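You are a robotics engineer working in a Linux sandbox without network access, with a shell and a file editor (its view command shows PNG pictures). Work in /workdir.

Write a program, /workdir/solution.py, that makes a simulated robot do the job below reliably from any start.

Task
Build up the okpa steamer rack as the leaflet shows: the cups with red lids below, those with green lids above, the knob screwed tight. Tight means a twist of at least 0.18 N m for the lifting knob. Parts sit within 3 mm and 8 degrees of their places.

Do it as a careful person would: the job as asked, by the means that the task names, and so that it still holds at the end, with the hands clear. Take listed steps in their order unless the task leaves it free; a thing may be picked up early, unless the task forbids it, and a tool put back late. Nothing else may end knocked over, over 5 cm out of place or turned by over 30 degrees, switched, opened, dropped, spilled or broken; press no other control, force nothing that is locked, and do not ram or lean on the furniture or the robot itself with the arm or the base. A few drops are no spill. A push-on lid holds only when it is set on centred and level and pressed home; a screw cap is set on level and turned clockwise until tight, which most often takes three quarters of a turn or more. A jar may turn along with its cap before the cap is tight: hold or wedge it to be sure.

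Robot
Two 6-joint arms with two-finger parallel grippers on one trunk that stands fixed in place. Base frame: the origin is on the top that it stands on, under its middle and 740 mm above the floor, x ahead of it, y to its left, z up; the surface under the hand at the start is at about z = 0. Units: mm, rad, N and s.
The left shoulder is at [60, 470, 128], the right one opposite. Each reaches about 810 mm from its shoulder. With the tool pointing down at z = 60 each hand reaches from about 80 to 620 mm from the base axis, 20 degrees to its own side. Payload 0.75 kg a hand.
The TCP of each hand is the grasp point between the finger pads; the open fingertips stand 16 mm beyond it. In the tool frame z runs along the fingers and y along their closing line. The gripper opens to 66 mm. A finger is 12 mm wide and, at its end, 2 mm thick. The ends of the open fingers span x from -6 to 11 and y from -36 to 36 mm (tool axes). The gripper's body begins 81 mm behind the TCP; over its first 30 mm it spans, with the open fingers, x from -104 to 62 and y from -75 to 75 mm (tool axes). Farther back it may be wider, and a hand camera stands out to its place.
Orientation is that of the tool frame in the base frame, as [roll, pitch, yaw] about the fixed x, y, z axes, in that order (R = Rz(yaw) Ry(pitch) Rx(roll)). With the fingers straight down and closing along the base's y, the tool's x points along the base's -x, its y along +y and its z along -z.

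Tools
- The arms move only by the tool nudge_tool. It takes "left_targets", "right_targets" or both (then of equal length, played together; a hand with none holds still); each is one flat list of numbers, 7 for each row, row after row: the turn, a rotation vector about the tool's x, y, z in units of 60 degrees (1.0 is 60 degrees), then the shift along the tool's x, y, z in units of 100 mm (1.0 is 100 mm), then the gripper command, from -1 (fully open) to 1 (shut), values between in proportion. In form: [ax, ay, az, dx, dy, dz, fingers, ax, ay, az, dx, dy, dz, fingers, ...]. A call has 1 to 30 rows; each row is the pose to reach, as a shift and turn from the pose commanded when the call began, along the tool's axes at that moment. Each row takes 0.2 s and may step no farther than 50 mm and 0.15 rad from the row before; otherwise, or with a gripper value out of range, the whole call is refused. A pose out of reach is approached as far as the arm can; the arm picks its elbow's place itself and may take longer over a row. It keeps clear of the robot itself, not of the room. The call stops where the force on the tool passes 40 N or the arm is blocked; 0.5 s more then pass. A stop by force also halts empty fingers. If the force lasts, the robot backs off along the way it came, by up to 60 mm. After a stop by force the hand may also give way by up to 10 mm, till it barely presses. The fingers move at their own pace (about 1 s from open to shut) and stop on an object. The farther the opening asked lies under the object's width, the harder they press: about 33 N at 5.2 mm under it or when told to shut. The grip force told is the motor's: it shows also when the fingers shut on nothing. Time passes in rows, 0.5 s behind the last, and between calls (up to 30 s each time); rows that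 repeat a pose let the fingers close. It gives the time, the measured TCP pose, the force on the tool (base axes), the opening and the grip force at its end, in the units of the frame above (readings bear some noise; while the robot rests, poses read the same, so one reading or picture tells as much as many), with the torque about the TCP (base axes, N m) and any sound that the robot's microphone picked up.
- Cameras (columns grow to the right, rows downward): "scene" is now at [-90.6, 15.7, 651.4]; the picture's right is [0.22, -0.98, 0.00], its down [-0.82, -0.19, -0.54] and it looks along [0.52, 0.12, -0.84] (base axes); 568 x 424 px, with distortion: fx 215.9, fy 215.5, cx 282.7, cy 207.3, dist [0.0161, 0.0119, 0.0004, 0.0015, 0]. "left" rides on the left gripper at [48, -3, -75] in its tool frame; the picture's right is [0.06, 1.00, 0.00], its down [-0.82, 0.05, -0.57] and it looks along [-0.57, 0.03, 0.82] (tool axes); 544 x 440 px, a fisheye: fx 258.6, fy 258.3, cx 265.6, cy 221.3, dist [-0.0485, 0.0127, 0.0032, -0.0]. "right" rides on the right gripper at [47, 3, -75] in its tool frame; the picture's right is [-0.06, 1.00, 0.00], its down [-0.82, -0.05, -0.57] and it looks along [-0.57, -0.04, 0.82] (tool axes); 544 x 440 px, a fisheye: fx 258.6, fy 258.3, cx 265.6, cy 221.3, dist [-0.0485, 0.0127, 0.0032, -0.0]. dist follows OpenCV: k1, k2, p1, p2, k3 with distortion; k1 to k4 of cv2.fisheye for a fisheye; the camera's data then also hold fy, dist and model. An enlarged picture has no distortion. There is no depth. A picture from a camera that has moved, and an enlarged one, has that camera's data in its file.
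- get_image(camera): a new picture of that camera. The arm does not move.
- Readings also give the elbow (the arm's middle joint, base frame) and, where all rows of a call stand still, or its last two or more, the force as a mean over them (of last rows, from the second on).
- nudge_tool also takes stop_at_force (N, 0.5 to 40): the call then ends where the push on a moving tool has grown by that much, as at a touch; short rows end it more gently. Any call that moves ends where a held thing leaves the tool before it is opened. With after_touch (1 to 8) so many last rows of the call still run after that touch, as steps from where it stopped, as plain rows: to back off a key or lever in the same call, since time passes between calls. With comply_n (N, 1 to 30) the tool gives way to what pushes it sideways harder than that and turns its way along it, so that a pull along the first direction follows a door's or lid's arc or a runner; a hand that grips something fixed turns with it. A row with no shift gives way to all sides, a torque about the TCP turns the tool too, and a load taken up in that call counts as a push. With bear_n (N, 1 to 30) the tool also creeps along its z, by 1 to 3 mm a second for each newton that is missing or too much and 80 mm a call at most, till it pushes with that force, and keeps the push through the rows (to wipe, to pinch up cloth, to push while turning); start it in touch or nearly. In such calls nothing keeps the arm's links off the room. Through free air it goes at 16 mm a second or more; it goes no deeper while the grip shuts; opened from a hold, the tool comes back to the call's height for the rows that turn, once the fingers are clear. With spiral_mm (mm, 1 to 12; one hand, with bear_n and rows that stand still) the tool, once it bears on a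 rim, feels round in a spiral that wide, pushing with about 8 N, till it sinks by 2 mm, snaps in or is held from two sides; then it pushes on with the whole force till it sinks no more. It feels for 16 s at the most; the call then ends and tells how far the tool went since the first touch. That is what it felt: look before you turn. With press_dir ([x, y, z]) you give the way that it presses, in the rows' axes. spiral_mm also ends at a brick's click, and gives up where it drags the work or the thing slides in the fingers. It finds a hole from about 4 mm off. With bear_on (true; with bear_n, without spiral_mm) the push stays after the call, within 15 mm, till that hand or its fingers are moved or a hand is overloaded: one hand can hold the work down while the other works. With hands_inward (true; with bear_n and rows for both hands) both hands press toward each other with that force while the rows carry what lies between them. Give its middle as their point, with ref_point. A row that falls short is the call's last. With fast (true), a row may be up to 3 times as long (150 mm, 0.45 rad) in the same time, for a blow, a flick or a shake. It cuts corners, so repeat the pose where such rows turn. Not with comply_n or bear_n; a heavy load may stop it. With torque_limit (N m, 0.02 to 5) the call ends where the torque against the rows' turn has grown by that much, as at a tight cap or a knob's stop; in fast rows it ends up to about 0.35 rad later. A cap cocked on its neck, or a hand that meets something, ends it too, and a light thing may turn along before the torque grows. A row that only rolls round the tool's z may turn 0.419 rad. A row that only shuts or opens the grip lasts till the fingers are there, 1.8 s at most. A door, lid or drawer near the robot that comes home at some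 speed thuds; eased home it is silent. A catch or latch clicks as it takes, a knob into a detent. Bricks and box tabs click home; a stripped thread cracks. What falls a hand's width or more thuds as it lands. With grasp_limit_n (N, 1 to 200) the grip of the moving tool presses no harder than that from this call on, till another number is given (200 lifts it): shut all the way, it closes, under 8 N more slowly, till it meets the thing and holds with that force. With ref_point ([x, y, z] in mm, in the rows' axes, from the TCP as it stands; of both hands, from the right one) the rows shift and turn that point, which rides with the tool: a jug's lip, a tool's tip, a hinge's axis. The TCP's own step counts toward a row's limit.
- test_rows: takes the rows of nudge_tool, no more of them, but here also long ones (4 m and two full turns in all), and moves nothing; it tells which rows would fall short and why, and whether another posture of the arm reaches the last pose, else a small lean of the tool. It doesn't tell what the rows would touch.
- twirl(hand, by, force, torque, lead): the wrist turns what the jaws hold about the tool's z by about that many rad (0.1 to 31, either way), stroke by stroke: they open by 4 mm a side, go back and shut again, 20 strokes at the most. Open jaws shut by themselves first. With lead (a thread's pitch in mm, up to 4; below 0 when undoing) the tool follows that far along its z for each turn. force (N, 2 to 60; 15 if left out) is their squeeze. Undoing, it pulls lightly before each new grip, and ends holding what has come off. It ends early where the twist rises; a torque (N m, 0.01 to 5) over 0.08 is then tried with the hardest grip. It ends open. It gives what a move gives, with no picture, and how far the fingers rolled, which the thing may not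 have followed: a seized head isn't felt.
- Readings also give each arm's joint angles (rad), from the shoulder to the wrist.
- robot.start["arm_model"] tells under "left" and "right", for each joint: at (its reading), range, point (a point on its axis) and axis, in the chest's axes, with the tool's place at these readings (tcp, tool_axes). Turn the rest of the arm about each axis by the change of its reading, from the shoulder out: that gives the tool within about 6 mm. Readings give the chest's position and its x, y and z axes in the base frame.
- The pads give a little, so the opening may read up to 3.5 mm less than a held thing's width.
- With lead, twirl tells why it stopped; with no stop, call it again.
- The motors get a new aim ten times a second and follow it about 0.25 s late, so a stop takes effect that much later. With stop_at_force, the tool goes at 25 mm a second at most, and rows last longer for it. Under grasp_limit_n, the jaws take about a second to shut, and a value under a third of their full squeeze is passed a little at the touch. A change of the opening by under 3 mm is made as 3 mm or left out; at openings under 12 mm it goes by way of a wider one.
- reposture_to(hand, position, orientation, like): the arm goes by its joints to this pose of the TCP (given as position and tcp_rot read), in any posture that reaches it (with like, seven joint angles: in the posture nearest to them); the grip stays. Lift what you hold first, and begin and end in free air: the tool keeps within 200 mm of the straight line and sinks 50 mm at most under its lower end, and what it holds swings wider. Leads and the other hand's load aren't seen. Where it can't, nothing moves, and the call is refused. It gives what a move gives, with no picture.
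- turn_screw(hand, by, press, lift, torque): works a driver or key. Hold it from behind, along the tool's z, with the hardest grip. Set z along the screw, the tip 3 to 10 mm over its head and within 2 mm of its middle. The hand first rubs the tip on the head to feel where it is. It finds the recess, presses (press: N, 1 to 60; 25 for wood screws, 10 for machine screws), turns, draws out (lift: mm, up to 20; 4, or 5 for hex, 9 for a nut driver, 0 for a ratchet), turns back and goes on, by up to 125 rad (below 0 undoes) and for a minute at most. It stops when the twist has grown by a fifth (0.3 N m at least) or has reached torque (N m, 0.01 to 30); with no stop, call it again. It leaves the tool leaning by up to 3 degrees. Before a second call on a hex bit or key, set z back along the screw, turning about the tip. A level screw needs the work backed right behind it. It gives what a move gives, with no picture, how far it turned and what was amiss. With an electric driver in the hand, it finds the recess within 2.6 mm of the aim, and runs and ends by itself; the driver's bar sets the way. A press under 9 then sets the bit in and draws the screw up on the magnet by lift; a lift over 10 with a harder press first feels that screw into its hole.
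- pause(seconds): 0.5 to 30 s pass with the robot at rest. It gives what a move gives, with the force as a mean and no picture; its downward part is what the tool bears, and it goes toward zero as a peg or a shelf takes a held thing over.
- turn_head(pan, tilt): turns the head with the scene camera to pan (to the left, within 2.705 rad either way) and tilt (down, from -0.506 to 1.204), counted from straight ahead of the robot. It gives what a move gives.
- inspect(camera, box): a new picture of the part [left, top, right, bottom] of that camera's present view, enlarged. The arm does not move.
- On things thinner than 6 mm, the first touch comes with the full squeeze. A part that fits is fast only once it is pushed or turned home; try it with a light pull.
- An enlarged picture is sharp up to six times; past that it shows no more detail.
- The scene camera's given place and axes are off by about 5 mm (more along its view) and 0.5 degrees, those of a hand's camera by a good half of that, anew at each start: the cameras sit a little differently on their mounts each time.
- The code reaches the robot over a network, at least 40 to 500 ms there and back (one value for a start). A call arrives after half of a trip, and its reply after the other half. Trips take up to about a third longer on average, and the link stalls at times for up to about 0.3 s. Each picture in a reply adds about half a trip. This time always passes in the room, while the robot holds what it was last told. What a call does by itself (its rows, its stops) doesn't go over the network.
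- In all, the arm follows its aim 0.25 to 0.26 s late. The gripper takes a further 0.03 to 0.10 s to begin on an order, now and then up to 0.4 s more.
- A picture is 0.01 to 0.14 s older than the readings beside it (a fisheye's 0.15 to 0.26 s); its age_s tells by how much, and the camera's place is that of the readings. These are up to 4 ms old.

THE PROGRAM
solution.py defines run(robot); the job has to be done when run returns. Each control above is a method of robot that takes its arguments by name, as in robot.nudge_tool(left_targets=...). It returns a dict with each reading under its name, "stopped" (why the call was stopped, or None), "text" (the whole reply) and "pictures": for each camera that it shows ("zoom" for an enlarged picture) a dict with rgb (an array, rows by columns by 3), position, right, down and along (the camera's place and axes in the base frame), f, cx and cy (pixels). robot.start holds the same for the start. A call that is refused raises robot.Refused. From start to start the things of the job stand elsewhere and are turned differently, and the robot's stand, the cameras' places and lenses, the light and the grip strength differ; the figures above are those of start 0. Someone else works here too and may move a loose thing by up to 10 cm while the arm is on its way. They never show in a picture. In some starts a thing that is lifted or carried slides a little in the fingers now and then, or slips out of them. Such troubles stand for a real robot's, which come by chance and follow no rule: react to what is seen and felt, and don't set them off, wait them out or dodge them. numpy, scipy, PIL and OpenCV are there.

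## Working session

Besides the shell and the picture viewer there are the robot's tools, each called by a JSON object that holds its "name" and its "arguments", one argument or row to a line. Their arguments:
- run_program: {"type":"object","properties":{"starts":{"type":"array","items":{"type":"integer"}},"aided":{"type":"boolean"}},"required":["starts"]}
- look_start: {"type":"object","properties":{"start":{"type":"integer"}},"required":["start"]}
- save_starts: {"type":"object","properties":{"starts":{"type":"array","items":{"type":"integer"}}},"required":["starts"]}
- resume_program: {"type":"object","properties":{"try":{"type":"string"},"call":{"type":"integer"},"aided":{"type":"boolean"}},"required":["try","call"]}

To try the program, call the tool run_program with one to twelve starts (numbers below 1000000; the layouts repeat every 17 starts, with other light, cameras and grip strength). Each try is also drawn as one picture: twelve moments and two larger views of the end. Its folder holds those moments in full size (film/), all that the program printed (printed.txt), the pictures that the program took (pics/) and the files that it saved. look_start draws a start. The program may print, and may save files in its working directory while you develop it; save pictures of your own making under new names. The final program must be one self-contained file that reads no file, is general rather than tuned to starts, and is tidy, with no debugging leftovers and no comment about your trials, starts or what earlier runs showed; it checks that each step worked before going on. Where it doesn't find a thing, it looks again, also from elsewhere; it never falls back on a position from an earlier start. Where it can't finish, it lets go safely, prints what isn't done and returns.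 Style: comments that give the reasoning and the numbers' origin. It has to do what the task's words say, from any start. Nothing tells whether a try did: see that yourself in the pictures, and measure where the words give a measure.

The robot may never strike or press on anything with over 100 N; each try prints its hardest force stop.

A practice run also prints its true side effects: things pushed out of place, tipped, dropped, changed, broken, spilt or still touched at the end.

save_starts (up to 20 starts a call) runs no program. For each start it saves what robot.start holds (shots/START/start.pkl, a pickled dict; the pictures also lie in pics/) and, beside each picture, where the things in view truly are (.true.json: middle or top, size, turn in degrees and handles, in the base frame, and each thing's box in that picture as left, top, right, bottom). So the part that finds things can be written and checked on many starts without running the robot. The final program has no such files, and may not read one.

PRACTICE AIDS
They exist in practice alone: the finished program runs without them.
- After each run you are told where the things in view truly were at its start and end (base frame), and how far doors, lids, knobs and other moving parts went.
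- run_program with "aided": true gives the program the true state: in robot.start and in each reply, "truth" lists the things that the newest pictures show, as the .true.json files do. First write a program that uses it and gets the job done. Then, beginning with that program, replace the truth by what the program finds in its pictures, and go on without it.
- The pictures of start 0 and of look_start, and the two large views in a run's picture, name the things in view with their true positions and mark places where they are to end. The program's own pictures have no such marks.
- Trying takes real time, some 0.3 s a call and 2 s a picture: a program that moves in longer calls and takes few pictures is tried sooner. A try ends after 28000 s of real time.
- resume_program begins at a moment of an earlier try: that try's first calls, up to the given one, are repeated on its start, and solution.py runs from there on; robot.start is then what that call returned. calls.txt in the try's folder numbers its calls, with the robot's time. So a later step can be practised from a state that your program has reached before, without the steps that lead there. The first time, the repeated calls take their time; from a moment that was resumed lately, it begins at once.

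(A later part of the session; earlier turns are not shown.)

```bash
cd /workdir && cat src/c_vision.py
```

```text
# ------------------------------------------------------------------ vision

# A thing's visible edge points in space and in the picture, and what share of all its edges they are.
Outline = namedtuple('Outline', 'points uv normals colours rough shown')


class View:
    """A picture with its camera's pose, and the pieces of the robot that were in the way."""

    def __init__(self, picture, at, blockers=()):
        self.rgb, self.pose, self.blockers = picture['rgb'], at, list(blockers)
        self.focal = np.array([picture['f'], picture.get('fy', picture['f'])])
        self.centre = np.array([picture['cx'], picture['cy']])
        self.model, self.dist = picture.get('model'), picture.get('dist')
        smooth = cv2.GaussianBlur(self.rgb.astype(np.float32), (0, 0), .7)
        self.tone = 20 * np.sqrt(smooth + 10)       # evens out the grain between dark and bright
        # Shares of the brightness don't depend on the light. Red minus green reads
        # 0.47 on a red lid, -0.31 on a green one and under 0.1 on all else.
        r, g, b = np.moveaxis(smooth, -1, 0)
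        total = r + g + b + 30
        warm = (r - g) / total
        self.colours = {RED: ramp(warm, .15, .35), GREEN: ramp(-warm, .08, .24), DARK: -1.5 * np.log(total)}
        self.fields = {}

    def pixels(self, points):
        p = place(inv(self.pose), points)
        if self.model == 'fisheye':
            off = np.hypot(p[..., 0], p[..., 1]) + 1e-9
            angle = np.arctan2(off, p[..., 2])
            u = p[..., :2] * (angle * np.polyval([*self.dist[::-1], 1], angle ** 2) / off)[..., None]
        else:
            u = p[..., :2] / np.maximum(p[..., 2:], 1)
            if self.model:
                k1, k2, p1, p2, k3 = self.dist
                x, y, rr = u[..., 0], u[..., 1], (u ** 2).sum(-1)
                u = u * np.polyval([k3, k2, k1, 1], rr)[..., None] + np.stack(
                    [2 * p1 * x * y + p2 * (rr + 2 * x * x), 2 * p2 * x * y + p1 * (rr + 2 * y * y)], -1)
        return u * self.focal + self.centre

    def covers(self, uv):
        inside = ((uv > 3) & (uv < np.array(self.rgb.shape[1::-1]) - 4)).all(-1)
        if self.model == 'fisheye':     # its picture is round
            inside &= norm(uv - self.centre, axis=-1) < .48 * self.rgb.shape[1]
        return inside

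    def outline(self, thing, others=None):
        """The thing's visible edges. Without others, only its own body counts as hiding them."""
        eye = self.pose[:3, 3]
        own = inv(thing.pose)
        points, tangents, inward, colours, rough = thing.shape.edges(place(own, eye)[0])
        keep = np.flatnonzero(~thing.shape.hides(points, place(own, eye)[0]))
        uv = self.pixels(place(thing.pose, points))
        keep = keep[np.unique(uv[keep] // 3 @ (1, 1e4), return_index=True)[1]]      # crowded points tell no more than one
        whole = max(len(keep), 1)
        if others is not None:
            keep = keep[self.covers(uv[keep])]
            for other in (*others, *self.blockers):
                if other is not thing and len(keep):
                    back = inv(other.pose)
                    keep = keep[~other.shape.hides(place(back @ thing.pose, points[keep]), place(back, eye)[0])]
        points, uv = points[keep], uv[keep]
        along, inward = (self.pixels(place(thing.pose, points + .1 * d[keep])) - uv for d in (tangents, inward))
        normals = unit(along)[:, ::-1] * (1, -1)
        normals[(inward * normals).sum(1) > 0] *= -1
        return Outline(place(thing.pose, points), uv, normals, colours[keep], rough[keep], len(keep) / whole)

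    def crossings(self, uv, normals, colours, span):
        """Offsets and weights of the four best edges within span pixels along each normal."""
        steps = np.arange(-span - 3, span + 3.1, .5)
        along = normals[:, None, ::-1] * (1, -1)

        def profile(image, aside):
            grid = (uv[:, None] + steps[:, None] * normals[:, None] + aside * along).astype(np.float32)
            return cv2.remap(image, grid, None, cv2.INTER_CUBIC, borderMode=cv2.BORDER_REPLICATE)

        tone = np.mean([profile(self.tone, aside) for aside in (-1.5, 0, 1.5)], axis=0)
        slope = norm(tone[:, 2:] - tone[:, :-2], axis=2)
        left, mid, right = slope[:, 4:-6], slope[:, 5:-5], slope[:, 6:-4]
        # The grain makes slopes of about 2; stronger edges count more, up to a point.
        weights = ((mid >= left) & (mid > right)) * np.sqrt(ramp(mid, 2.5, 20))
        offsets = steps[6:-6] + .25 * (left - right) / np.minimum(left - 2 * mid + right, -1e-6)
        for colour in set(colours) & set(self.colours):
            share = profile(self.colours[colour], 0)[colours == colour]
            weights[colours == colour] *= ramp(share[:, :-12] - share[:, 12:], .1, .5)
        best = np.argsort(-weights, axis=1)[:, :4]
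        return np.take_along_axis(offsets, best, 1), np.take_along_axis(weights, best, 1)

    def match(self, things, others):
        """How much edge there is right under the things' outlines."""
        total = 0.0
        for outline in (self.outline(thing, others) for thing in things):
            if outline.shown:
                offsets, weights = self.crossings(*outline[1:4], 3)
                total += (weights * np.exp(-.5 * (offsets / .7) ** 2)).max(1).sum()
        return total

    def field(self, colour):
        """The edges' directions as vectors of length up to 1; with doubled angles where their sign is unknown."""
        if colour not in self.fields:
            image = self.colours.get(colour, self.tone)
            gx, gy = (cv2.Sobel(image, cv2.CV_32F, *order) / 8 for order in ((1, 0), (0, 1)))
            if colour in self.colours:
                field = -np.dstack([gx, gy]) / np.sqrt(gx * gx + gy * gy + .06 ** 2)[..., None]
            else:
                xx, xy, yy = (cv2.GaussianBlur((a * b).sum(2), (0, 0), .8) for a, b in ((gx, gx), (gx, gy), (gy, gy)))
                field = np.dstack([xx - yy, 2 * xy]) / (xx + yy + 3 ** 2)[..., None]
            self.fields[colour] = cv2.GaussianBlur(field, (0, 0), .6)
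        return self.fields[colour]

    def slide(self, uv, normals, colours, span):
        """Slides an outline over the picture by up to span pixels: the best score (up to 1) and its shift."""
        if len(uv) == 0:
            return 0.0, np.zeros(2)
        uv = np.rint(uv).astype(int)
        corner, size = uv.min(0), np.ptp(uv, axis=0) + 1
        doubled = np.c_[normals[:, 0] ** 2 - normals[:, 1] ** 2, 2 * normals.prod(1)]
        colours = np.maximum(colours, WHITE)        # the edges without a sign share one field
        scores = 0
        for colour in set(colours):
            these = colours == colour
            stencil = np.zeros((size[1], size[0], 2), np.float32)
            np.add.at(stencil, tuple((uv - corner)[these].T[::-1]), (doubled if colour == WHITE else normals)[these])
            patch = cv2.warpAffine(self.field(colour), np.c_[np.eye(2), span - corner], (size + 2 * span).tolist(),
                                   flags=cv2.INTER_NEAREST)
            scores = scores + cv2.matchTemplate(patch, stencil, cv2.TM_CCORR)
        v, u = np.unravel_index(scores.argmax(), scores.shape)
        return scores[v, u] / len(uv), np.array([u, v]) - span


class Freedom:
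    """Lets some things and views move together in a fit, by about spread: shift and turn in the axes of pivot."""

    def __init__(self, members, pivot, spread):
        self.members, self.pivot, self.spread = members, pivot, np.array(spread, float)


def alone(thing, shift, turn, rise=None, spin=None):
    """The freedom of a single thing in world axes; rise and spin are for z where they differ."""
    rise, spin = shift if rise is None else rise, turn if spin is None else spin
    return Freedom([thing], pose(thing.middle), [shift, shift, rise, turn, turn, spin])


def fit(views, things, freedoms, others=(), span=8):
    """Moves what is free until the things' outlines lie on the edges in the views.

    Each outline point is drawn to the edges near it, at first to all within span
    pixels and at last only to those within one. Returns the covariance of the
    freedoms and leaves each thing's support and shown share with it.
    """
    spread = np.concatenate([f.spread for f in freedoms])
    used = np.zeros(len(spread))            # in units of spread, so the prior is the identity
    knowledge = np.eye(len(spread))
    for reach in [span] + [s for s in (12, 8, 5, 3) if s < span] + [3]:
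        slopes, offsets, weights, slack, owners = [], [], [], [], []
        for thing in things:
            thing.support = thing.shown = 0.0
            for view in views:
                points, uv, normals, colours, rough, shown = view.outline(thing, (*things, *others))
                if len(points) == 0:
                    continue
                thing.shown = max(thing.shown, shown)
                pull = np.stack([((view.pixels(points + .01 * axis) - uv) * normals).sum(1) / .01
                                 for axis in (X, Y, Z)], 1)
                slopes.append(np.hstack([
                    ((thing in f.members) - (view in f.members)) * part @ f.pivot[:3, :3]
                    for f in freedoms for part in (pull, np.cross(points - f.pivot[:3, 3], pull))]) * spread)
                offset, weight = view.crossings(uv, normals, colours, reach)
                offsets.append(offset)
                weights.append(weight)
                slack.append((rough * norm(pull, axis=1))[:, None])
                owners += [thing] * len(points)
        if not owners:
            break
        slopes, offsets, weights, slack = map(np.vstack, (slopes, offsets, weights, slack))
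        step = np.zeros(len(spread))
        for blur in np.geomspace(reach / 2, max(reach / 6, .7), 10):
            blur = np.hypot(blur, slack)
            near = weights * np.exp(-.5 * ((offsets - (slopes @ step)[:, None]) / blur) ** 2)
            near /= (near.sum(1, keepdims=True) + .15) * (2 * blur) ** 2     # 0.15: the edge may be missing
            knowledge = slopes.T @ (slopes * near.sum(1)[:, None]) + np.eye(len(spread))
            step = np.linalg.solve(knowledge, slopes.T @ (near * offsets).sum(1) - used)
        used += step
        for f, change in zip(freedoms, (step * spread).reshape(-1, 6)):
            change = f.pivot @ pose(change[:3], change[3:]) @ inv(f.pivot)
            for member in f.members:
                member.pose = change @ member.pose
        matched = ((abs(offsets - (slopes @ step)[:, None]) < 1 + 1.5 * slack) * ramp(weights, 0, .5)).max(1)
        for thing in set(owners):
            thing.support = matched[[owner is thing for owner in owners]].mean()
    return inv(knowledge) * np.outer(spread, spread)


def refit(views, thing, freedoms, others, guesses=()):
    """Seeks a thing that fits poorly at the guessed poses, and farther round along the ways that freedoms(spread) leave it.

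    With more room an outline may settle on other edges, so the farther place has to fit clearly better.
    Tells whether the thing was moved.
    """
    first = best = dict(vars(thing))
    score = thing.support
    wide, = freedoms(4)
    steps = np.diag(wide.spread * (1.5, 1.5, 1.5, 2, 2, 2))[wide.spread > (3, 3, 3, 5 * DEG, 5 * DEG, 5 * DEG)]
    around = [wide.pivot @ pose(step[:3], step[3:]) @ inv(wide.pivot) @ thing.pose for step in (*steps, *-steps)]
    for handicap, start, spread in [(.06, thing.pose, 4)] + [(.12, start, 2) for start in (*guesses, *around)]:
        if score < 1 - handicap:
            thing.pose = start
            fit(views, [thing], freedoms(spread), others, 16)
            if thing.support - handicap > score and thing.shown > .7 * first['shown']:
                best, score = dict(vars(thing)), thing.support - handicap
    vars(thing).update(best)
    return best is not first


def locate(view, things):
    """Finds a hand camera's pose from known things, though it be 10 degrees off. Returns its covariance, or None."""
    start, tries = view.pose, []
    for roll in np.array([-4, 0, 4]) * DEG:
        view.pose = start @ about(Z, roll)
        outlines = [view.outline(thing, things)[1:4] for thing in things]
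        uv, normals, colours = map(np.concatenate, zip(*outlines))
        middle = norm(uv - view.centre, axis=1) < 220       # here a turn of the camera only shifts the picture
        score, shift = view.slide(uv[middle], normals[middle], colours[middle], 45)
        tries.append((score, view.pose @ pose(turn=np.r_[shift[1], -shift[0], 0] / view.focal[0])))
    view.pose = max(tries, key=lambda pair: pair[0])[1]
    for span in (20, 5):
        covariance = fit([view], things, [Freedom([view], pose(view.pose[:3, 3]), [12] * 3 + [3 * DEG] * 3)], span=span)
    shown = sum(thing.shown for thing in things)
    return covariance if shown > 1.5 and sum(thing.support * thing.shown for thing in things) > .7 * shown else None


TABLE = np.array([[-60, -640], [640, 760]])     # the part of the table that is searched: all that the arms reach
GRAIN = 1.25                                    # mm of table per pixel of a plan view


def plan_view(views):
    """Joins views taken from one point into one that looks straight down; level circles stay circles in it."""
    eye = views[0].pose[:3, 3]
    rows, columns = ((TABLE[1] - TABLE[0]) / GRAIN).astype(int)
    v, u = np.mgrid[:rows, :columns]
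    ground = np.dstack([TABLE[1, 0] - GRAIN * v, TABLE[1, 1] - GRAIN * u, 0 * u])
    total, weight = np.zeros((rows, columns, 3)), np.full((rows, columns, 1), 1e-9)
    for view in views:
        uv = view.pixels(ground)
        margin = np.minimum(uv, np.array(view.rgb.shape[1::-1]) - uv).min(2)
        share = (view.covers(uv) * ramp(margin, 0, 30))[..., None]       # feathered, so seams make no edges
        total += share * cv2.remap(view.rgb, uv.astype(np.float32), None, cv2.INTER_CUBIC)
        weight += share
    at = pose(eye)
    at[:3, :3] = np.array([-Y, -X, -Z]).T
    cy, cx = (TABLE[1] - eye[:2]) / GRAIN
    return View({'rgb': total / weight, 'f': eye[2] / GRAIN, 'cx': cx, 'cy': cy}, at, views[0].blockers)


def resting(shape, lean, direction):
    """A part's pose on the table, its middle over the origin and its axis leaning toward direction."""
    m = about(Z, direction) @ about(Y, lean) @ pose(-shape.height / 2 * Z)
    return lifted(m, -place(m, shape.skin)[:, 2].min())


def ways_to_lie(kind):
    """Pairs of lean and direction. A tapered cup lies at 75 degrees; a tier repeats every quarter turn."""
    if kind == 'stand':
        return [(0, 0)]
    if kind == 'tier':
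        return [(0, a) for a in np.arange(0, 90, 7.5) * DEG]
    if 'cup' in kind:
        return [(0, 0), (np.pi, 0)] + [(75 * DEG, a) for a in np.arange(0, 360, 15) * DEG]
    return [(0, 0)] + [(np.pi / 2, a) for a in np.arange(0, 180, 15) * DEG]


def align(view, thing, span, others=None):
    """Shifts a thing over the table, by up to span mm, to where its outline fits best. Returns the score."""
    _, uv, normals, colours, _, shown = view.outline(thing, others)
    per_mm = (view.pixels(thing.middle + np.array([X, Y])) - view.pixels(thing.middle[None])).T
    score, shift = view.slide(uv, normals, colours, int(min(span * norm(per_mm, 2), 150)))
    thing.pose = pose((*np.linalg.lstsq(per_mm, shift, rcond=.05)[0], 0)) @ thing.pose
    return score * ramp(shown, 0, .6)


def on_floor(view, thing, floor, others):
    """A part's pose if it rests at that height: within 20 mm of where it was, it is shifted to fit the view."""
    probe = Thing(thing.shape, lifted(thing.pose, floor - thing.skin[:, 2].min()))
    align(view, probe, 20, [other for other in others if other is not thing])
    return probe.pose


def guess(view, kind, spot, floor, span, others=None):
    """The score of the best way for a part to lie at the height floor within span mm of spot, and that part."""
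    found = []
    for lean, direction in ways_to_lie(kind):
        thing = Thing(SHAPES[kind], pose((*spot[:2], floor)) @ resting(SHAPES[kind], lean, direction), kind)
        found.append((align(view, thing, span, others) - .04 * (lean > 0), thing))      # in doubt it stands
    return max(found, key=lambda pair: pair[0])


def peaks(plan, depth, least, apart, height=0):
    """The deepest spots in a map of depths over a plan view, so far apart, as places at that height."""
    eye, spots = plan.pose[:3, 3], []
    while depth.max() > least:
        v, u = np.unravel_index(depth.argmax(), depth.shape)
        spots.append(eye[:2] - ((u, v) - plan.centre)[::-1] * (eye[2] - height) / plan.focal[0])
        cv2.circle(depth, (int(u), int(v)), int(apart / GRAIN), 0, -1)
    return spots


def depth_in(mask):
    return GRAIN * cv2.distanceTransform(mask.astype(np.uint8), cv2.DIST_L2, 3)


def spots_for(plan, kind, floor):
    """Where to look for a part, and how far round each place: by a lid's colour, or else everywhere."""
    if 'cup' not in kind:
        span = 110 if SHAPES[kind].radius > 50 else 50
        return itertools.product(*(np.arange(low + span, high, 2 * span) for low, high in TABLE.T)), span
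    lids = plan.colours[RED if 'red' in kind else GREEN] > .5
    return peaks(plan, depth_in(lids), 3, 35, floor + 35), 40       # a lid seen edge on is still 11 mm wide
```

```bash
cd /workdir && cat src/d_arm.py
```

```text
# -------------------------------------------------------------------- arms

# The chain of robot.start['arm_model']: each joint's place in the link before it, and its axis.
LINKS = [((0, 0, 0), Z), ((0, 0, 0), Y), ((59.5, 0, 300), Y), ((0, 0, 200), Z), ((0, 0, 100), Y), ((0, 0, 199.7), Z)]
JOINT_RANGE = np.array([[-3.054, -1.815, .035, -3.054, -1.833, -3.054], [3.054, 1.222, 3.107, 3.054, 2.199, 3.054]])
UPPER_ARM, FOREARM, HAND = np.hypot(59.5, 300), 300.0, 199.7
ELBOW_SET = np.arctan2(59.5, 300)
OPEN = 66.0
LIFT = 85.0                 # lifted by this, a part clears the cups that stand on the boards
DOWN = about(Y, np.pi)      # the tool with its fingers straight down

# How far each joint's command has to lead it, as fitted to the readings: against the arm's weight
# and the friction that this adds (both per mm of the hand's lever), and against plain friction.
SAG = np.array([0, .28, .13, .6, .6, 0]) * DEG / 100
DRAG = np.array([0, .17, .07, 0, 0, 0]) * DEG / 100
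FRICTION = np.array([.15, .24, .25, .15, .17, .2]) * DEG

# The robot's pieces, as (link, block), measured in pictures. The last link's frame is the tool's.
BODY = [(1, Block((110, -25, 25, -35, 35), (310, -25, 25, -35, 35), spacing=50)),
        (2, Block((-40, -35, 35, -50, 50), (300, -25, 25, -35, 35), spacing=40)),
        (5, Block((-230, -30, 30, -40, 40), (-96, -28, 28, -30, 30), spacing=20)),     # wrist
        (5, Block((-96, -33, 30, -76, 76), (-72, -24, 18, -76, 76))),                  # the fingers' rail
        (5, Block((-93, 20, 63, -10, 10), (-72, 42, 63, -10, 10))),                    # hand camera
        (5, Block((-130, -110, -25, -21, 21), (-88, -110, -62, -21, 21)))]             # block on the other side
FINGER = [Block((16, -6, 6, 0, 2), (-38, -26, 26, 0, 19), spacing=6), Block((-38, -28, 28, 0, 24), (-72, -20, 20, 0, 26))]

# What may be off about an arm, and by about how much (see the task's notes on readings and cameras):
# the joints' zeros, the place and lean of its foot, the place and turn of its camera on the hand.
DOUBT = np.r_[[3 * DEG] * 6, 8, 8, 4, .5 * DEG, .5 * DEG, 1e-6, [2.5] * 3, [.3 * DEG] * 3]


def chain(foot, q):
    """The frames of the six links for joint angles q (..., 6)."""
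    frames = [foot]
    for i, (at, axis) in enumerate(LINKS):
        frames.append(frames[-1] @ pose(at, np.multiply.outer(q[..., i], axis)))
    return frames[1:]


def solve(foot, tool):
    """Joint angles for tool poses, elbow up and wrist bent forward; NaN where they are out of reach."""
    tool = inv(foot) @ tool
    x, y, z = np.moveaxis(tool[..., :3, 3] - HAND * tool[..., :3, 2], -1, 0)
    bend = (x * x + y * y + z * z - UPPER_ARM ** 2 - FOREARM ** 2) / (2 * UPPER_ARM * FOREARM)
    bend = np.arccos(np.where(abs(bend) < 1, bend, np.nan))
    waist = np.arctan2(y, x)
    lean = np.arctan2(np.hypot(x, y), z) - np.arctan2(FOREARM * np.sin(bend), UPPER_ARM + FOREARM * np.cos(bend))
    r = about(Y, -np.nan_to_num(lean + bend)) @ about(Z, -waist) @ tool
    return np.stack([waist, lean - ELBOW_SET, bend + ELBOW_SET, np.arctan2(r[..., 1, 2], r[..., 0, 2]),
                     np.arccos(np.clip(r[..., 2, 2], -1, 1)), np.arctan2(r[..., 2, 1], -r[..., 2, 0])], -1)


def camera_pose(picture):
    m = pose(picture['position'])
    m[:3, :3] = Rotation.from_matrix(np.array([picture['right'], picture['down'], picture['along']]).T).as_matrix()
    return m


class Arm:
    """One arm, worked in joint angles, with its friction and its calibration allowed for."""

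    def __init__(self, robot, name):
        self.robot, self.name = robot, name
        self.side = 1 if name == 'left' else -1
        self.mirror = np.array([-self.side, 1, 1, -self.side, 1, -self.side])
        self.foot = pose((60, 470 * self.side, 128))
        self.load, self.grip = None, None       # the part in the fingers, and the tool's pose in its frame
        self.note(robot.start)
        self.mount = inv(self.nominal(self.q)) @ camera_pose(robot.start['pictures'][name])
        self.mount[:3, 3] = 47.5, -3 * self.side, -75
        self.errors, self.sightings = np.zeros(len(DOUBT)), []
        self.command = None         # the commanded joint angles, while they are known
        self.opening = OPEN
        self.hover = None           # the pose from which the tool last went down among things

    def note(self, reply):
        self.reply = reply
        self.q = np.delete(reply[self.name + '_joint angles'], 2) * self.mirror     # the third reading is a dummy
        self.width = reply[self.name + '_grip_width']
        if self.load:
            self.load.pose = self.tool() @ inv(self.grip)

    def nominal(self, q):
        return chain(self.foot, q)[-1]

    def frames(self, q, errors=None):
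        """Where the links truly are at the readings q."""
        errors = self.errors if errors is None else errors
        return chain(self.foot @ pose(errors[6:9], errors[9:12]), q + errors[:6])

    def tool(self, q=None):
        return self.frames(self.q if q is None else q)[-1]

    def joints(self, tool):
        """The readings at which the tool truly has these poses."""
        return solve(self.foot @ pose(self.errors[6:9], self.errors[9:12]), tool) - self.errors[:6]

    def eye(self, q, errors=None):
        errors = self.errors if errors is None else errors
        return self.frames(q, errors)[-1] @ pose(errors[12:15], errors[15:18]) @ self.mount

    def pieces(self, q, width):
        frames = self.frames(q)
        sides = [frames[-1] @ about(Z, turn) @ pose(width / 2 * Y) for turn in (0, np.pi)]
        return [Thing(block, side) for side in sides for block in FINGER] + [Thing(block, frames[i]) for i, block in BODY]

    def learn(self, seen, covariance):
        """Adds a camera pose, found from known things at the present readings, and solves the calibration anew."""
        unmodelled = np.diag([.8] * 3 + [.12 * DEG] * 3) ** 2
        self.sightings.append((self.q, seen, inv(np.linalg.cholesky(covariance + unmodelled))))

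        def misfit(scaled):
            return np.concatenate([scaled] + [weigh @ gap(self.eye(q, scaled * DOUBT), camera)
                                              for q, camera, weigh in self.sightings])

        self.errors = least_squares(misfit, self.errors / DOUBT, loss='soft_l1', f_scale=2.5).x * DOUBT

    def leads(self, q):
        """By how much the commands must lead the joints at q, to move them down (first row) or up in angle."""
        frames = chain(self.foot, q)
        hand = place(frames[-1], -120 * Z)[0]
        lever = np.array([np.cross(m[:3, :3] @ axis, hand - m[:3, 3])[2] for m, (_, axis) in zip(frames, LINKS)])
        if self.load and self.load.kind == 'tier':      # it adds a quarter to the weight
            lever *= 1.25
        return SAG * lever + np.outer((-1, 1), FRICTION + DRAG * abs(lever))

    def resume(self):
        """Rows count from the commanded pose, which can't be read; this sets it to a known one close by."""
        self.command = self.q + self.leads(self.q).mean(0)
        tool = self.nominal(self.command)
        self.note(self.robot.reposture_to(
            hand=self.name, position=tool[:3, 3].tolist(),
            orientation=Rotation.from_matrix(tool[:3, :3]).as_euler('xyz').tolist(),
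            like=np.insert(self.command * self.mirror, 2, 0).tolist()))

    def targets(self, poses):
        """The rows through these poses, of which the first is the commanded one."""
        steps = [gap(np.eye(4), inv(poses[0]) @ m) for m in poses[1:]]
        rows = [[*step[3:] / (60 * DEG), *step[:3] / 100, 1 - 2 * self.opening / OPEN] for step in steps]
        return {self.name + '_targets': np.ravel(rows).tolist()}

    def play(self, poses, **options):
        self.note(self.robot.nudge_tool(**self.targets(poses), **options))

    def may_reach(self, tool):
        """Whether the robot, which keeps clear of its foot by a measure of its own, lets the tool come down to this pose."""
        inward = (self.foot - tool)[:3, 3] * (1, 1, 0)
        if norm(inward) > 250:
            return True
        if self.command is None:
            self.resume()
        tool = pose(5 * unit(inward)) @ tool        # to spare, for the corrections on the way
        down = self.joints(np.array([backed(tool, height) for height in (LIFT, LIFT / 2, -3)]))
        path = np.vstack([np.linspace(self.command, down[0], 12), down[1:]])
        return 'fall short' not in self.robot.test_rows(**self.targets(self.nominal(path)))['text']

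    def send(self, commands, **options):
        """Plays commanded joint angles as rows, with rows put in between where the steps are too long."""
        poses = [self.nominal(self.command)]
        for before, after in zip([self.command, *commands], commands):
            step = gap(poses[-1], self.nominal(after))
            count = int(max(norm(step[:3]) / 46, norm(step[3:]) / .14)) + 1
            poses += list(self.nominal(np.linspace(before, after, count + 1)[1:]))
        for first in range(0, len(poses) - 1, 22):      # 22 rows stay under half a turn
            self.play(poses[first:first + 23], **options)
            if self.reply['stopped'] or 'out of reach' in self.reply['text']:
                self.command = None
                raise Trouble(f"the {self.name} arm stopped short: {self.reply['stopped'] or 'out of reach'}")
        self.command = commands[-1]

    def follow(self, path, rest=2, **options):
        """Takes the readings through path and rests for so many rows. Each command leads its joint the way it has to go."""
        if self.command is None:
            self.resume()
        commands, last = [self.command], self.q
        for q in path:
            going = abs(q - last) > .06 * DEG       # a reading's steps are 0.088 degrees
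            down, up = self.leads(q)
            commands.append(np.where(going, q + np.where(q > last, up, down), commands[-1]))
            last = np.where(going, q, last)
        self.send(commands[1:] + commands[-1:] * rest, **options)

    def dipped(self, q, depth):
        """The readings q with the shoulder alone turned, so that the tool sinks by depth."""
        return q + np.eye(6)[1] * depth / norm((self.tool(q) - self.foot)[:2, 3])

    def dip(self, depth):
        """Lowers the tool by the shoulder alone; returns how far it sank.

        A joint sticks and slips by some 0.3 degrees, so a straight way strays by 2 mm.
        But the stud is about level with the shoulder, whose errors there only change the depth.
        """
        height = self.tool()[2, 3]
        self.follow(np.linspace(self.q, self.dipped(self.q, depth), 4)[1:])
        return height - self.tool()[2, 3]

    def trim(self, goal, within):
        """Sets the tool so that a dip would take it to within so many mm of goal. Tells whether it was so already.

        The wrist does the most, at the cost of a slight tilt: its short lever makes its slips small.
        """
        ease = np.array([.1, 0, .08, 1, 1, 1]) * DEG
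        weigh = 1 / np.array([.3, .3, 3, .7 * DEG, .7 * DEG, DEG])
        owed = np.zeros(6)
        for tries in range(5):
            q = self.dipped(self.q, (self.tool() - goal)[2, 3])
            miss = gap(self.tool(q), goal)
            if norm(miss[:2]) < within and norm(miss[3:]) < (1 + within) * DEG:
                return tries == 0
            slopes = weigh[:, None] * np.array([gap(self.tool(q), self.tool(q + step)) for step in np.diag(ease)]).T
            step = ease * np.linalg.solve(slopes.T @ slopes + np.eye(6), slopes.T @ (weigh * miss))
            aim = self.q + step + np.where(step * owed > 0, owed, 0)        # a joint that stuck is asked for more
            self.follow([aim])
            owed = aim - self.q
        return False

    def line(self, goal, stride=25):
        """The readings along a straight way from the present pose to goal."""
        start = self.tool()
        step = gap(start, goal)
        count = int(max(norm(step[:3]), norm(step[3:]) * 300) / stride) + 1
        path = self.joints(np.array([moved(start, step * (i + 1) / count) for i in range(count)]))
        if not ((path > JOINT_RANGE[0]) & (path < JOINT_RANGE[1])).all():
            raise Trouble(f'the {self.name} arm does not reach')
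        return path

    def arc(self, q, bulge=0, stride=40):
        """The readings along a way straight in the joints, with bulge added at its middle; it eases in and out."""
        share = np.linspace(0, 1, 41)[:, None]
        curve = self.q + (1 - np.cos(np.pi * share)) / 2 * (q - self.q) + np.sin(np.pi * share) * bulge
        stops = self.nominal(curve)
        steps = np.array([gap(a, b) for a, b in zip(stops, stops[1:])])
        along = np.cumsum([0, *np.maximum(norm(steps[:, :3], axis=1), 300 * norm(steps[:, 3:], axis=1))])
        count = int(along[-1] / stride) + 1
        rows = np.cumsum([.5] + [1] * (count - 1) + [.5]) / count * along[-1]
        return np.stack([np.interp(rows, along, joint) for joint in curve.T], 1)

    def posture(self, inward, radius, height, lean, roll):
        """The readings for a place by the foot: its bearing from ahead, and the fingers' outward lean, in degrees."""
        plane = pose(self.foot[:3, 3] * (1, 1, 0)) @ about(Z, -self.side * inward * DEG)
        return self.joints(plane @ pose((radius, 0, height)) @ about(Y, -lean * DEG) @ DOWN @ about(Z, self.side * roll * DEG))

    def rise(self):
        """Goes straight up again, to where the hand is clear of things."""
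        off = np.zeros(3) if self.hover is None else (self.tool() - self.hover)[:3, 3]
        if off[2] < -5:
            self.follow(self.line(backed(pose(off) @ self.hover, -off[2]), 15))

    def roll(self, angle, stride=.4, **options):
        """Turns the last joint alone, by stride in each row. Tells whether a torque_limit stopped it."""
        if self.command is None:
            self.resume()
        self.play(about(Z, np.linspace(0, angle, int(abs(angle) / stride) + 2)), **options)
        stopped = self.reply['stopped']
        self.command = None if stopped else self.command + np.eye(6)[5] * angle
        if stopped and 'torque' not in stopped:
            raise Trouble(f'the {self.name} wrist stopped short: {stopped}')
        return bool(stopped)

    def jaws(self, opening, force=200):
        self.opening = opening
        self.follow([self.q], rest=0, grasp_limit_n=force)
```

```bash
cd /workdir && cat src/e_room.py
```

```text
# -------------------------------------------------------------------- room

PARTS = {'tier': 2, 'stand': 1, 'red cup': 4, 'green cup': 4, 'knob': 1, 'sleeve': 1}      # the easiest to find first
ORDER = ['tier'] + ['red cup'] * 4 + ['sleeve', 'tier'] + ['green cup'] * 4 + ['knob']      # as on the leaflet
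FOUND = .85     # the support that a new find needs: other edges in the room reach 0.8 by chance
THERE = .7      # the support that shows a part to be where it is expected


def wide(things):
    """The parts whose size in a picture tells how far off they are: all but the knob and the sleeve."""
    return [thing for thing in things if thing.shape.radius > 20]


def loose(thing, spread, rise=None):
    """The freedom of a part that lies about, in mm and degrees. The knob's ribs blur its outline too much to tell its lean."""
    return alone(thing, spread, (.5 if thing.kind == 'knob' else spread) * DEG, rise, spread * DEG)


def distant(thing):
    """The freedom of a part that is seen from afar: a small one keeps its height."""
    return loose(thing, 4, None if wide([thing]) else .7)


def gripped(thing, tool, spread):
    """The freedom of a part in the fingers: it slides along the pads and swings between them."""
    swing, tight = .5 if thing.kind == 'knob' else 1.5 * spread, min(spread, 1)
    return Freedom([thing], tool, [spread, tight, spread, tight * DEG, swing * DEG, tight * DEG])


class Room:
    """Where the parts are, by the cameras. rack lists the stand and what is built on it so far."""

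    def __init__(self, robot):
        self.robot = robot
        self.arms = [Arm(robot, name) for name in ('left', 'right')]
        self.scene = robot.start['pictures']['scene']
        self.level = np.eye(4)      # from the scene camera's reported frame to the world
        self.things, self.rack, self.doubtful = [], [], []
        self.plan = None            # the latest plan view

    def missing(self):
        return [kind for kind, count in PARTS.items() if sum(t.kind == kind for t in self.things) < count]

    def next_kind(self):
        return (ORDER + [None])[len(self.rack) - 1]

    def loose_parts(self, kind=None):
        held = [arm.load for arm in self.arms]
        return [thing for thing in self.things if thing not in self.rack + held and kind in (None, thing.kind)]

    def top_plate(self):
        return [thing for thing in self.rack if thing.kind in ('stand', 'tier')][-1]

    def places(self):
        """The free places in the rack for the next part."""
        if self.next_kind() == 'knob':
            return [self.rack[0].pose @ pose(THREAD_TOP * Z)]
        if self.next_kind() in ('tier', 'sleeve'):
            height = COLLAR + sum(thing.shape.height for thing in self.rack if thing.kind in ('tier', 'sleeve'))
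            return [self.rack[0].pose @ pose(height * Z)]
        holes = [self.top_plate().pose @ pose((x, y, PLATE - CUP_SHOULDER)) for x, y, _ in HOLES]
        return [hole for hole in holes if all(norm((thing.pose - hole)[:3, 3]) > 20 for thing in self.rack)]

    def accept(self, thing):
        """Counts a part to the rack if it was seen in one of the free places. Tells whether it was."""
        for goal in self.places() if thing.kind == self.next_kind() else ():
            off = inv(goal) @ thing.pose
            # A part that isn't home rests at least 5 mm higher, or leans.
            if thing.support > THERE and norm(off[:2, 3]) < 4 and abs(off[2, 3]) < 3 and tilt(off) < 6 * DEG:
                thing.pose = goal @ about(Z, heading(off))      # the parts fit closer than the cameras measure
                thing.seat = inv(self.rack[0].pose) @ thing.pose
                self.rack.append(thing)
                return True
        return False

    def free_spots(self):
        """Places on the bare table, the roomiest first. The boards' wood is told from its grey by red minus blue."""
        r, g, b = np.moveaxis(cv2.blur(self.plan.rgb, (5, 5)), -1, 0)
        rows, columns = np.mgrid[:r.shape[0], :r.shape[1]]
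        ground = np.dstack([TABLE[1, 0] - GRAIN * rows, TABLE[1, 1] - GRAIN * columns, 0 * rows + 20])
        bare = (r - b < .1 * (r + g + b)) & (ground[..., 0] > 30) & (abs(ground[..., 1]) < 400)
        for thing in self.things + FIXTURES:
            bare &= thing.distance(ground) > 0
        for arm in self.arms:       # the hand needs more room by an arm's foot than a part does
            bare &= norm((ground - arm.foot[:3, 3])[..., :2], axis=-1) > 150
        return peaks(self.plan, depth_in(bare), 45, 50)

    def blockers(self):
        return [piece for arm in self.arms for piece in arm.pieces(arm.q, arm.width)]

    def zoom(self, points):
        """An enlarged view of these points from the scene camera; 96 pixels give its sharpest enlargement."""
        uv = View(self.scene, self.level @ camera_pose(self.scene)).pixels(points)
        whole = np.array(self.scene['rgb'].shape[1::-1])
        size = np.clip(np.ptp(uv, axis=0) + 12, (96, 72), whole)
        corner = np.clip((uv.min(0) + uv.max(0) - size) / 2, 0, whole - size)
        picture = self.robot.inspect(camera='scene', box=np.r_[corner, corner + size].astype(int).tolist())['pictures']['zoom']
        return View(picture, self.level @ camera_pose(picture), self.blockers())

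    def hand_view(self, arm):
        picture = self.robot.get_image(camera=arm.name)['pictures'][arm.name]
        return View(picture, arm.eye(arm.q), arm.pieces(arm.q, arm.width))

    def together(self, *added):
        """The rack's freedoms: it slides and turns on the table, its cups have a little play, its knob sinks.

        First it is set level and true again, so that the errors of many fits don't add up.
        """
        stand = self.rack[0].pose
        flat = pose((*stand[:2, 3], 0), heading(stand) * Z)
        for thing in (*self.rack, *added):
            thing.pose = flat @ (inv(stand) @ thing.pose if thing in added else thing.seat)
        return [Freedom([*self.rack, *added], flat, [4, 4, .7, .15 * DEG, .15 * DEG, 3 * DEG]),
                *(loose(thing, .5) for thing in self.rack if 'cup' in thing.kind),
                *(alone(thing, .5, .2 * DEG, rise=2) for thing in self.rack if thing.kind == 'knob')]

    def vacant(self, thing):
        """Whether a find lies where a part could, clear of the fixtures and of the parts already known."""
        return all(other.distance(thing.middle)[0] > .3 * thing.shape.radius for other in self.things) \
            and all(fixture.distance(thing.middle)[0] > -15 for fixture in FIXTURES)

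    def search(self, plan, views=(), floor=BOARD / 2):
        """Adds the missing parts that show in a plan view. Each find must hold up in a closer picture, or in views."""
        def best(kind, spots, span, others):
            found = sorted((guess(plan, kind, spot, floor, span, others) for spot in spots), key=lambda pair: -pair[0])
            return [thing for score, thing in found if score > .3 and self.vacant(thing)]

        for kind in self.missing():
            rough = best(kind, *spots_for(plan, kind, floor), None)[:PARTS[kind] + 4]
            for thing in best(kind, [thing.middle for thing in rough], 15, self.things):
                self.confirm(thing, views)

    def confirm(self, thing, views=()):
        if thing.kind in self.missing() and self.vacant(thing):
            views = [*views, self.zoom(thing.skin)]
            for span in (12, 4):
                fit(views, [thing], [distant(thing)], self.things, span)
            if thing.kind == 'stand':
                self.turn_to_fit([thing], views, np.pi / 2)
                fit(views, [thing], [distant(thing)], self.things, 3)
            if thing.support > FOUND and thing.shown > .4:
                self.things.append(thing)
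                self.rack += [thing] * (thing.kind == 'stand')
            elif thing.support > THERE and thing.shown > .3:
                self.doubtful.append(thing)

    def settle_for(self, kind):
        """For want of a clear find, counts the best doubtful one; the hand will look at it closely before it grips."""
        finds = [thing for thing in self.doubtful if thing.kind == kind and self.vacant(thing)]
        if not finds:
            raise Trouble(f'no {kind} is to be seen')
        self.things.append(max(finds, key=lambda thing: thing.support))

    def turn_to_fit(self, group, views, period):
        """Turns a group about the axis of its first member to where it fits best."""
        starts = [thing.pose for thing in group]

        def turned(angle):
            for thing, start in zip(group, starts):
                thing.pose = starts[0] @ about(Z, angle) @ inv(starts[0]) @ start
            return sum(view.match(group, {*self.things, *group}) for view in views)

        turned(max(np.arange(0, period, 4 * DEG), key=turned))

    def rack_shows(self):
        """Whether the last fit saw the rack where it is thought to be."""
        shown = sum(thing.shown for thing in self.rack)
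        return shown > .15 and sum(thing.support * thing.shown for thing in self.rack) > THERE * shown

    def check_rack(self):
        """A glance at the rack before an arm sets out: its rod is the one thing that stands high."""
        fit([self.zoom(np.vstack([thing.skin for thing in self.rack]))], self.rack, self.together(), self.things, 5)
        if sum(thing.shown for thing in self.rack) > .5 and not self.rack_shows():
            raise Trouble('the rack has been moved')

    def follow_rack(self, plan):
        """Measures the rack. If it was moved, its top plate tells where to, and the rest how it is turned."""
        for moved_away in (False, True):
            if moved_away:
                top = self.top_plate()
                probe = Thing(top.shape, top.pose)
                for span in (130, 15):
                    align(plan, probe, span)
                shift = probe.pose @ inv(top.pose)
                for thing in self.rack:
                    thing.pose = shift @ thing.pose
            views = [self.zoom(np.vstack([thing.skin for thing in self.rack]))]
            fit(views, self.rack, self.together(), self.things, 12)
            if moved_away or len(self.rack) == 1:
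                self.turn_to_fit(self.rack, views, 2 * np.pi)
            fit(views, self.rack, self.together(), self.things, 5)
            if self.rack_shows():
                return
        raise Trouble('the rack does not show as it was built')

    def survey(self):
        """With the arms parked: checks the known parts and seeks the missing ones."""
        xs, ys = np.linspace(*TABLE[:, 0], 3), np.linspace(*TABLE[:, 1], 5)
        tiles = [self.zoom(np.array(list(itertools.product(xs[i:i + 2], ys[j:j + 2], [0]))))
                 for i in range(2) for j in range(4)]
        self.plan, self.doubtful = plan_view(tiles), []
        if self.rack:
            self.follow_rack(self.plan)
        for thing in self.loose_parts():
            fit(tiles, [thing], [distant(thing)], self.things)
            if thing.support < THERE and thing.shown > .3:
                self.things.remove(thing)
        self.search(self.plan)
        if len(self.rack) > 1 and self.next_kind() in self.missing():       # it may have fallen into or onto the rack
            for goal in self.places():
                self.confirm(Thing(SHAPES[self.next_kind()], goal, self.next_kind()))
            self.search(self.plan, floor=self.top_plate().pose[2, 3] + PLATE)

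    def set_level(self):
        """Levels the world by the parts that stand flat, each on the table or on a board."""
        self.things = wide(self.things)     # the small ones are found anew, at their true height
        flat = [thing for thing in self.things if tilt(thing.pose) < 3 * DEG]
        foot = self.rack[0].pose[:3, 3]

        def change(x):
            return pose((*foot[:2], x[0]), (x[1], x[2], 0)) @ pose(-foot)

        def misfit(x):
            poses = change(x) @ np.array([thing.pose for thing in flat])
            leans = poses[:, :2, 2] * [[thing.shape.radius] for thing in flat] * 3     # wide parts tell it best
            return np.r_[x[0], wrap(poses[:, 2, 3], BOARD), leans.ravel()]

        self.level = change(least_squares(misfit, np.zeros(3), loss='soft_l1', x_scale=(1, .003, .003)).x)
        for thing in self.things:
            thing.pose = self.level @ thing.pose
        self.survey()

    def look(self, arm, part=None, doubt=.5, rack=False):
        """Measures a part, the rack or both, in a picture each of the arm's own camera and the scene's.

        The part is expected within doubt (mm and degrees) of where it was.
        Returns the change that takes a pose in the world to the arm's own reckoning of it.
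        """
        hand, tool = self.hand_view(arm), arm.tool()
        parts = [part] if part else []
        held = [thing for thing in parts if thing is arm.load]
        things = self.rack * rack + parts
        views = [hand, self.zoom(np.vstack([thing.skin for thing in things]))]
        freedoms = [Freedom([hand, *held], pose(tool[:3, 3]), [2] * 3 + [.4 * DEG] * 3)]
        freedoms += self.together(*[thing for thing in parts if thing not in held]) if rack else []

        def own(spread):
            return [gripped(thing, tool, spread) if held else loose(thing, spread) for thing in parts]

        fit(views, things, freedoms + own(doubt), self.things, 16)
        guesses = [] if held or rack else [on_floor(hand, part, floor, self.things) for floor in (0, BOARD)]
        if part and refit(views, part, own, self.things, guesses):
            fit(views, things, freedoms + own(1), self.things, 5)
        if held:
            arm.grip = inv(part.pose) @ tool
        return arm.eye(arm.q) @ inv(hand.pose)
```

```bash
cd /workdir && cat src/f_plan.py
```

```text
# ---------------------------------------------------------------- planning

# How a part is held: its seats, the width read there, the opening to come and go with, and the squeeze.
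# A seat is a height on the part's axis, how far the TCP stays behind that, and the tool's leans against the axis
# in degrees; the best come first. The tier needs a lean, so that the rod passes the gripper's body.
# A lying part needs a steep one, so that it can be stood up; an upturned one is first laid on its side.
Hold = namedtuple('Hold', 'seats width opening force')
STEEP = (55, 65, 75, 90)
LEANS = (0, 15, -15, 30, -30, 45, -45, *STEEP)
CUP_HOLD = Hold([(47, 0, LEANS), (52, 0, LEANS), (47, 6, STEEP), (32, 10, (135, -123))], 55.5, OPEN, 18)    # thin cups give
HOLDS = {'tier': Hold([(22, 0, (40, 45, 35, 50, 55))], 23.1, 46, 200),
         'red cup': CUP_HOLD,
         'green cup': CUP_HOLD,
         'sleeve': Hold([(30, 0, LEANS), (22, 10, LEANS)], 25.3, 46, 200),
         'knob': Hold([(22, 0, LEANS), (18, 8, (*LEANS, 50)), (10, 8, (140, -130))], 34, 58, 200)}
Move = namedtuple('Move', 'cost arm thing start grip goals')
SPINS = np.arange(24) * 15 * DEG
EASY = 11               # a move that costs less has a good 5 mm of room, and no joint near its end
REACH = 590.0           # from shoulder to wrist, where 600 is the arm stretched out


def stretch(arm, q):
    return 2 * FOREARM * np.cos((q[..., 2] + arm.errors[2] - ELBOW_SET) / 2)


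def clearance(pieces, obstacles, floor):
    """For pieces at many poses, the least distance to the floor and the obstacles, up to 30 mm.

    Only fingers and parts are placed to the millimetre; all else counts as 5 mm thicker.
    """
    least = np.full(len(pieces[0].pose), 30.0)
    for piece in pieces:
        skin = piece.shape.skin
        slack = 0 if piece.kind or piece.shape in FINGER else 5
        middle = place(piece.pose, skin.mean(0, keepdims=True))[:, 0]
        bound = norm(skin - skin.mean(0), axis=1).max() + slack
        least = np.minimum(least, (piece.pose[:, 2, :3] @ skin.T).min(1) + piece.pose[:, 2, 3] - floor - slack)
        for obstacle in obstacles:
            near = (obstacle.distance(middle) - bound < least) & (least > 0)
            if near.any():
                points = place(inv(obstacle.pose) @ piece.pose[near], skin)
                least[near] = np.minimum(least[near], obstacle.shape.distance(points).min(1) - slack)
    return least


def grips_for(kind):
    """The tool's poses in a part's frame, by hold and by spin about the part's axis; and what each hold costs."""
    grips, costs = [], []
    for rank, (height, back, leans) in enumerate(HOLDS[kind].seats):
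        grips += [pose(height * Z) @ about(Y, -lean * DEG) @ DOWN @ pose(-back * Z) for lean in leans]
        costs += [2 * rank + .3 * i + 2 * (lean > 60) for i, lean in enumerate(leans)]
    return about(Z, SPINS) @ np.array(grips)[:, None], np.array(costs)


def off_rod(room, at):
    return norm((at - room.rack[0].pose)[:2, 3])


def on_rod(room, at):
    return off_rod(room, at) < 20


def rise_for(room, at):
    """How far a part goes straight up from that pose, or down to it: clear of the stud if it is on the rod."""
    return room.rack[0].pose[2, 3] + STUD_TOP + 22 - at[2, 3] if on_rod(room, at) else LIFT


def hand_costs(room, arm, thing, at, grips, least=3, extra=()):
    """What each grip costs with the part at that pose, the straight way up from it included; and its readings."""
    tools = at @ grips
    lowest = 6 * (20 < off_rod(room, at) < 65)      # by a cup's hole, the fingertips may come down on the plate
    q = arm.joints(np.array([backed(tools, height) for height in np.linspace(lowest, rise_for(room, at), 5)]))
    spare = np.minimum(q - JOINT_RANGE[0], JOINT_RANGE[1] - q).min((0, -1))
    far = stretch(arm, q).max(0)
    bend = q[..., 4].min(0)     # a straight wrist whirls round at the smallest correction
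    slant = abs(tools[..., 2, 1])       # the fingers must close about level, to pass down either side of the part
    fine = (spare > .2) & (far < REACH) & (bend > .25) & (slant < .55) & (tools[..., 2, 2] < -.3)
    fingers, body = np.full((2, *fine.shape), -np.inf)
    if fine.any():
        floor = min(place(at, thing.shape.skin)[:, 2].min(), BOARD)
        pieces = arm.pieces(q[:, fine].reshape(-1, 6), HOLDS[thing.kind].opening)
        others = [other for other in (*room.things, *FIXTURES, *extra) if other is not thing]
        fingers[fine], body[fine] = (clearance(some, others, floor).reshape(5, -1).min(0) for some in (pieces[:4], pieces[4:]))
    cost = (30 * np.exp(-fingers / 2.3) + 12 * np.exp(-body / 6) + 4 * ramp(slant, .1, .55)
            + 3 * ramp(far, 535, REACH) + 2 * ramp(-bend, -.7, -.25) + ramp(-spare, -.6, -.2))
    return np.where(np.minimum(fingers, body) > least, cost, np.inf), np.nan_to_num(q[0])


def may_spin(room, thing, goal, angles):
    """By which angles a part may end up spun against its goal: any, but for a tier's square hole on the rod."""
    return (abs(wrap(angles, np.pi / 2)) < .01) | (thing.kind != 'tier' or not on_rod(room, goal))


def framings(thing, at):
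    """Poses that are the same to a part as at. A round one is spun till its y is level, as the fingers must close."""
    if thing.kind == 'tier':
        return [at]
    ends = [at, at @ pose(SLEEVE * Z, np.pi * X)] if thing.kind == 'sleeve' else [at]       # either end may be its top
    return [m @ about(Z, np.arctan2(-m[2, 1], -m[2, 0])) for m in ends if len(ends) == 1 or m[2, 2] > -.5]


def plan_moves(room, thing, start, goals, whim=0):
    """The ways to take a part from start to each of the goals, the best first. whim shuffles the choice of grips."""
    grips, hold_costs = grips_for(thing.kind)
    moves = []
    for arm, start in itertools.product(room.arms, framings(thing, start)):
        take, q_take = hand_costs(room, arm, thing, start, grips)
        take += hold_costs[:, None] + whim * np.random.default_rng(whim).random(take.shape)
        holds = np.flatnonzero(np.isfinite(take).any(1))
        allowed = functools.cache(lambda hold, spin: arm.may_reach(start @ grips[hold, spin]))
        for goal in goals if len(holds) else ():
            put, q_put = hand_costs(room, arm, thing, goal, grips[holds])
            swing = abs(q_put[:, :, None] - q_take[holds, None]).sum(-1)
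            cost = put[:, :, None] + take[holds, None] + .3 * swing
            cost = np.where(may_spin(room, thing, goal, SPINS[:, None] - SPINS), cost, np.inf).min(1)
            for i, spin in sorted(np.argwhere(np.isfinite(cost)), key=lambda index: cost[tuple(index)]):
                if allowed(holds[i], spin):
                    moves.append(Move(cost[i, spin], arm, thing, start, grips[holds[i], spin], [goal]))
                    break
    return sorted(moves, key=lambda move: move.cost)


def rests(room, thing, lying=False):
    """Poses for setting a part down on the bare table: upright, or else lying in all directions."""
    ways = [(ways_to_lie(thing.kind)[-1][0], a) for a in SPINS[::3]] if lying else [(0, 0)]
    spots = room.free_spots()[:5 if lying else 14] if thing.kind != 'tier' else []
    return [pose((*spot, 0)) @ resting(thing.shape, *way) for spot in spots for way in ways]


def plan_aside(room, thing, onward, limit, whim):
    """A move of a part to the bare table, from where it can go on to one of the poses onward; or None."""
    for lying in (False, True):
        for move in plan_moves(room, thing, thing.pose, rests(room, thing, lying), whim):
            if move.cost < limit and any(on.cost < limit for on in plan_moves(room, thing, move.goals[0], onward)):
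                return move
    return None


def hemmed_in(room):
    """The parts beside the rack that would be much harder to take once the next tier and its cups are on."""
    tier = room.places()[0]
    ghost = column(*tier[:2, 3], 0, tier[2, 3] + 25, SHAPES['tier'].radius)
    for thing in room.loose_parts():
        if thing.kind != 'tier' and ghost.distance(thing.middle)[0] < 110:
            grips, hold_costs = grips_for(thing.kind)
            now, later = (min((hand_costs(room, arm, thing, start, grips, extra=extra)[0] + hold_costs[:, None]).min()
                              for arm in room.arms for start in framings(thing, thing.pose)) for extra in ([], [ghost]))
            if later > now + 5:
                yield thing


def plan_next(room, whim):
    """The next move: a part straight to its place, or to where it is easier to take, or a part out of the way."""
    places, parts = room.places(), room.loose_parts(room.next_kind())
    direct = [move._replace(goals=places) for thing in parts for move in plan_moves(room, thing, thing.pose, places, whim)]
    neighbours = [other for other in room.loose_parts()
                  if any(other is not thing and other.distance(thing.skin).min() < 30 for thing in parts)]

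    def aside(things, limit):
        return (plan_aside(room, thing, rests(room, thing)[:3], limit, whim) for thing in things)

    def choices():
        if room.next_kind() == 'tier':
            yield from aside(hemmed_in(room), np.inf)
        for limit in (EASY + whim, np.inf):
            yield min((move for move in direct if move.cost < limit), key=lambda move: move.cost, default=None)
            yield from (plan_aside(room, thing, places, limit, whim) for thing in parts)
            yield from aside(neighbours, limit)
        yield from aside(parts, np.inf)

    for move in choices():
        if move:
            return move
    raise Trouble(f'no grip takes the {room.next_kind()} anywhere')


def plan_put(room, arm, goals):
    """The best end pose for the part that the arm holds, as it sits in the fingers now; or None."""
    options = []
    for goal in goals:
        cost, q = hand_costs(room, arm, arm.load, goal, about(Z, SPINS) @ arm.grip, least=.1)
        cost = np.where(may_spin(room, arm.load, goal, SPINS), cost + .3 * abs(q - arm.q).sum(1), np.inf)
        options.append((cost.min(), goal @ about(Z, SPINS[cost.argmin()])))
    cost, goal = min(options, key=lambda option: option[0], default=(np.inf, None))
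    return goal if np.isfinite(cost) else None


def way_to(room, arm, q):
    """The room to spare on the best way from here to q, and its readings. Where need be, it bulges up and in."""
    obstacles = [thing for thing in room.things if thing is not arm.load] + FIXTURES
    ways = []
    for lift, tuck in [(0, 0)] + list(itertools.product((4, 8, 13, 20, 30), (0, .8, 1.6))):
        bulge = lift * DEG * np.array([0, -1, tuck, 0, 0, 0])
        path = np.vstack([arm.q, arm.arc(q, bulge, stride=12)])
        pieces = arm.pieces(path, max(arm.width, arm.opening))
        if arm.load:
            pieces.append(Thing(arm.load.shape, arm.tool(path) @ inv(arm.grip), arm.load.kind))
        # The floor is at the cups' height: one may have been moved under the way unseen.
        free = clearance(pieces, obstacles, BOARD + 51)
        # The way needs 20 mm, except near an end that has less itself.
        steps = np.arange(len(path))
        spare = (free - np.minimum(np.minimum(free[0] + 2 * steps, max(free[-1], 3) + 2 * steps[::-1]) - 3, 20)).min()
        ways.append((spare, bulge))
        if spare >= 0:
            break
    spare, bulge = max(ways, key=lambda way: way[0])
    return spare, arm.arc(q, bulge)
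```

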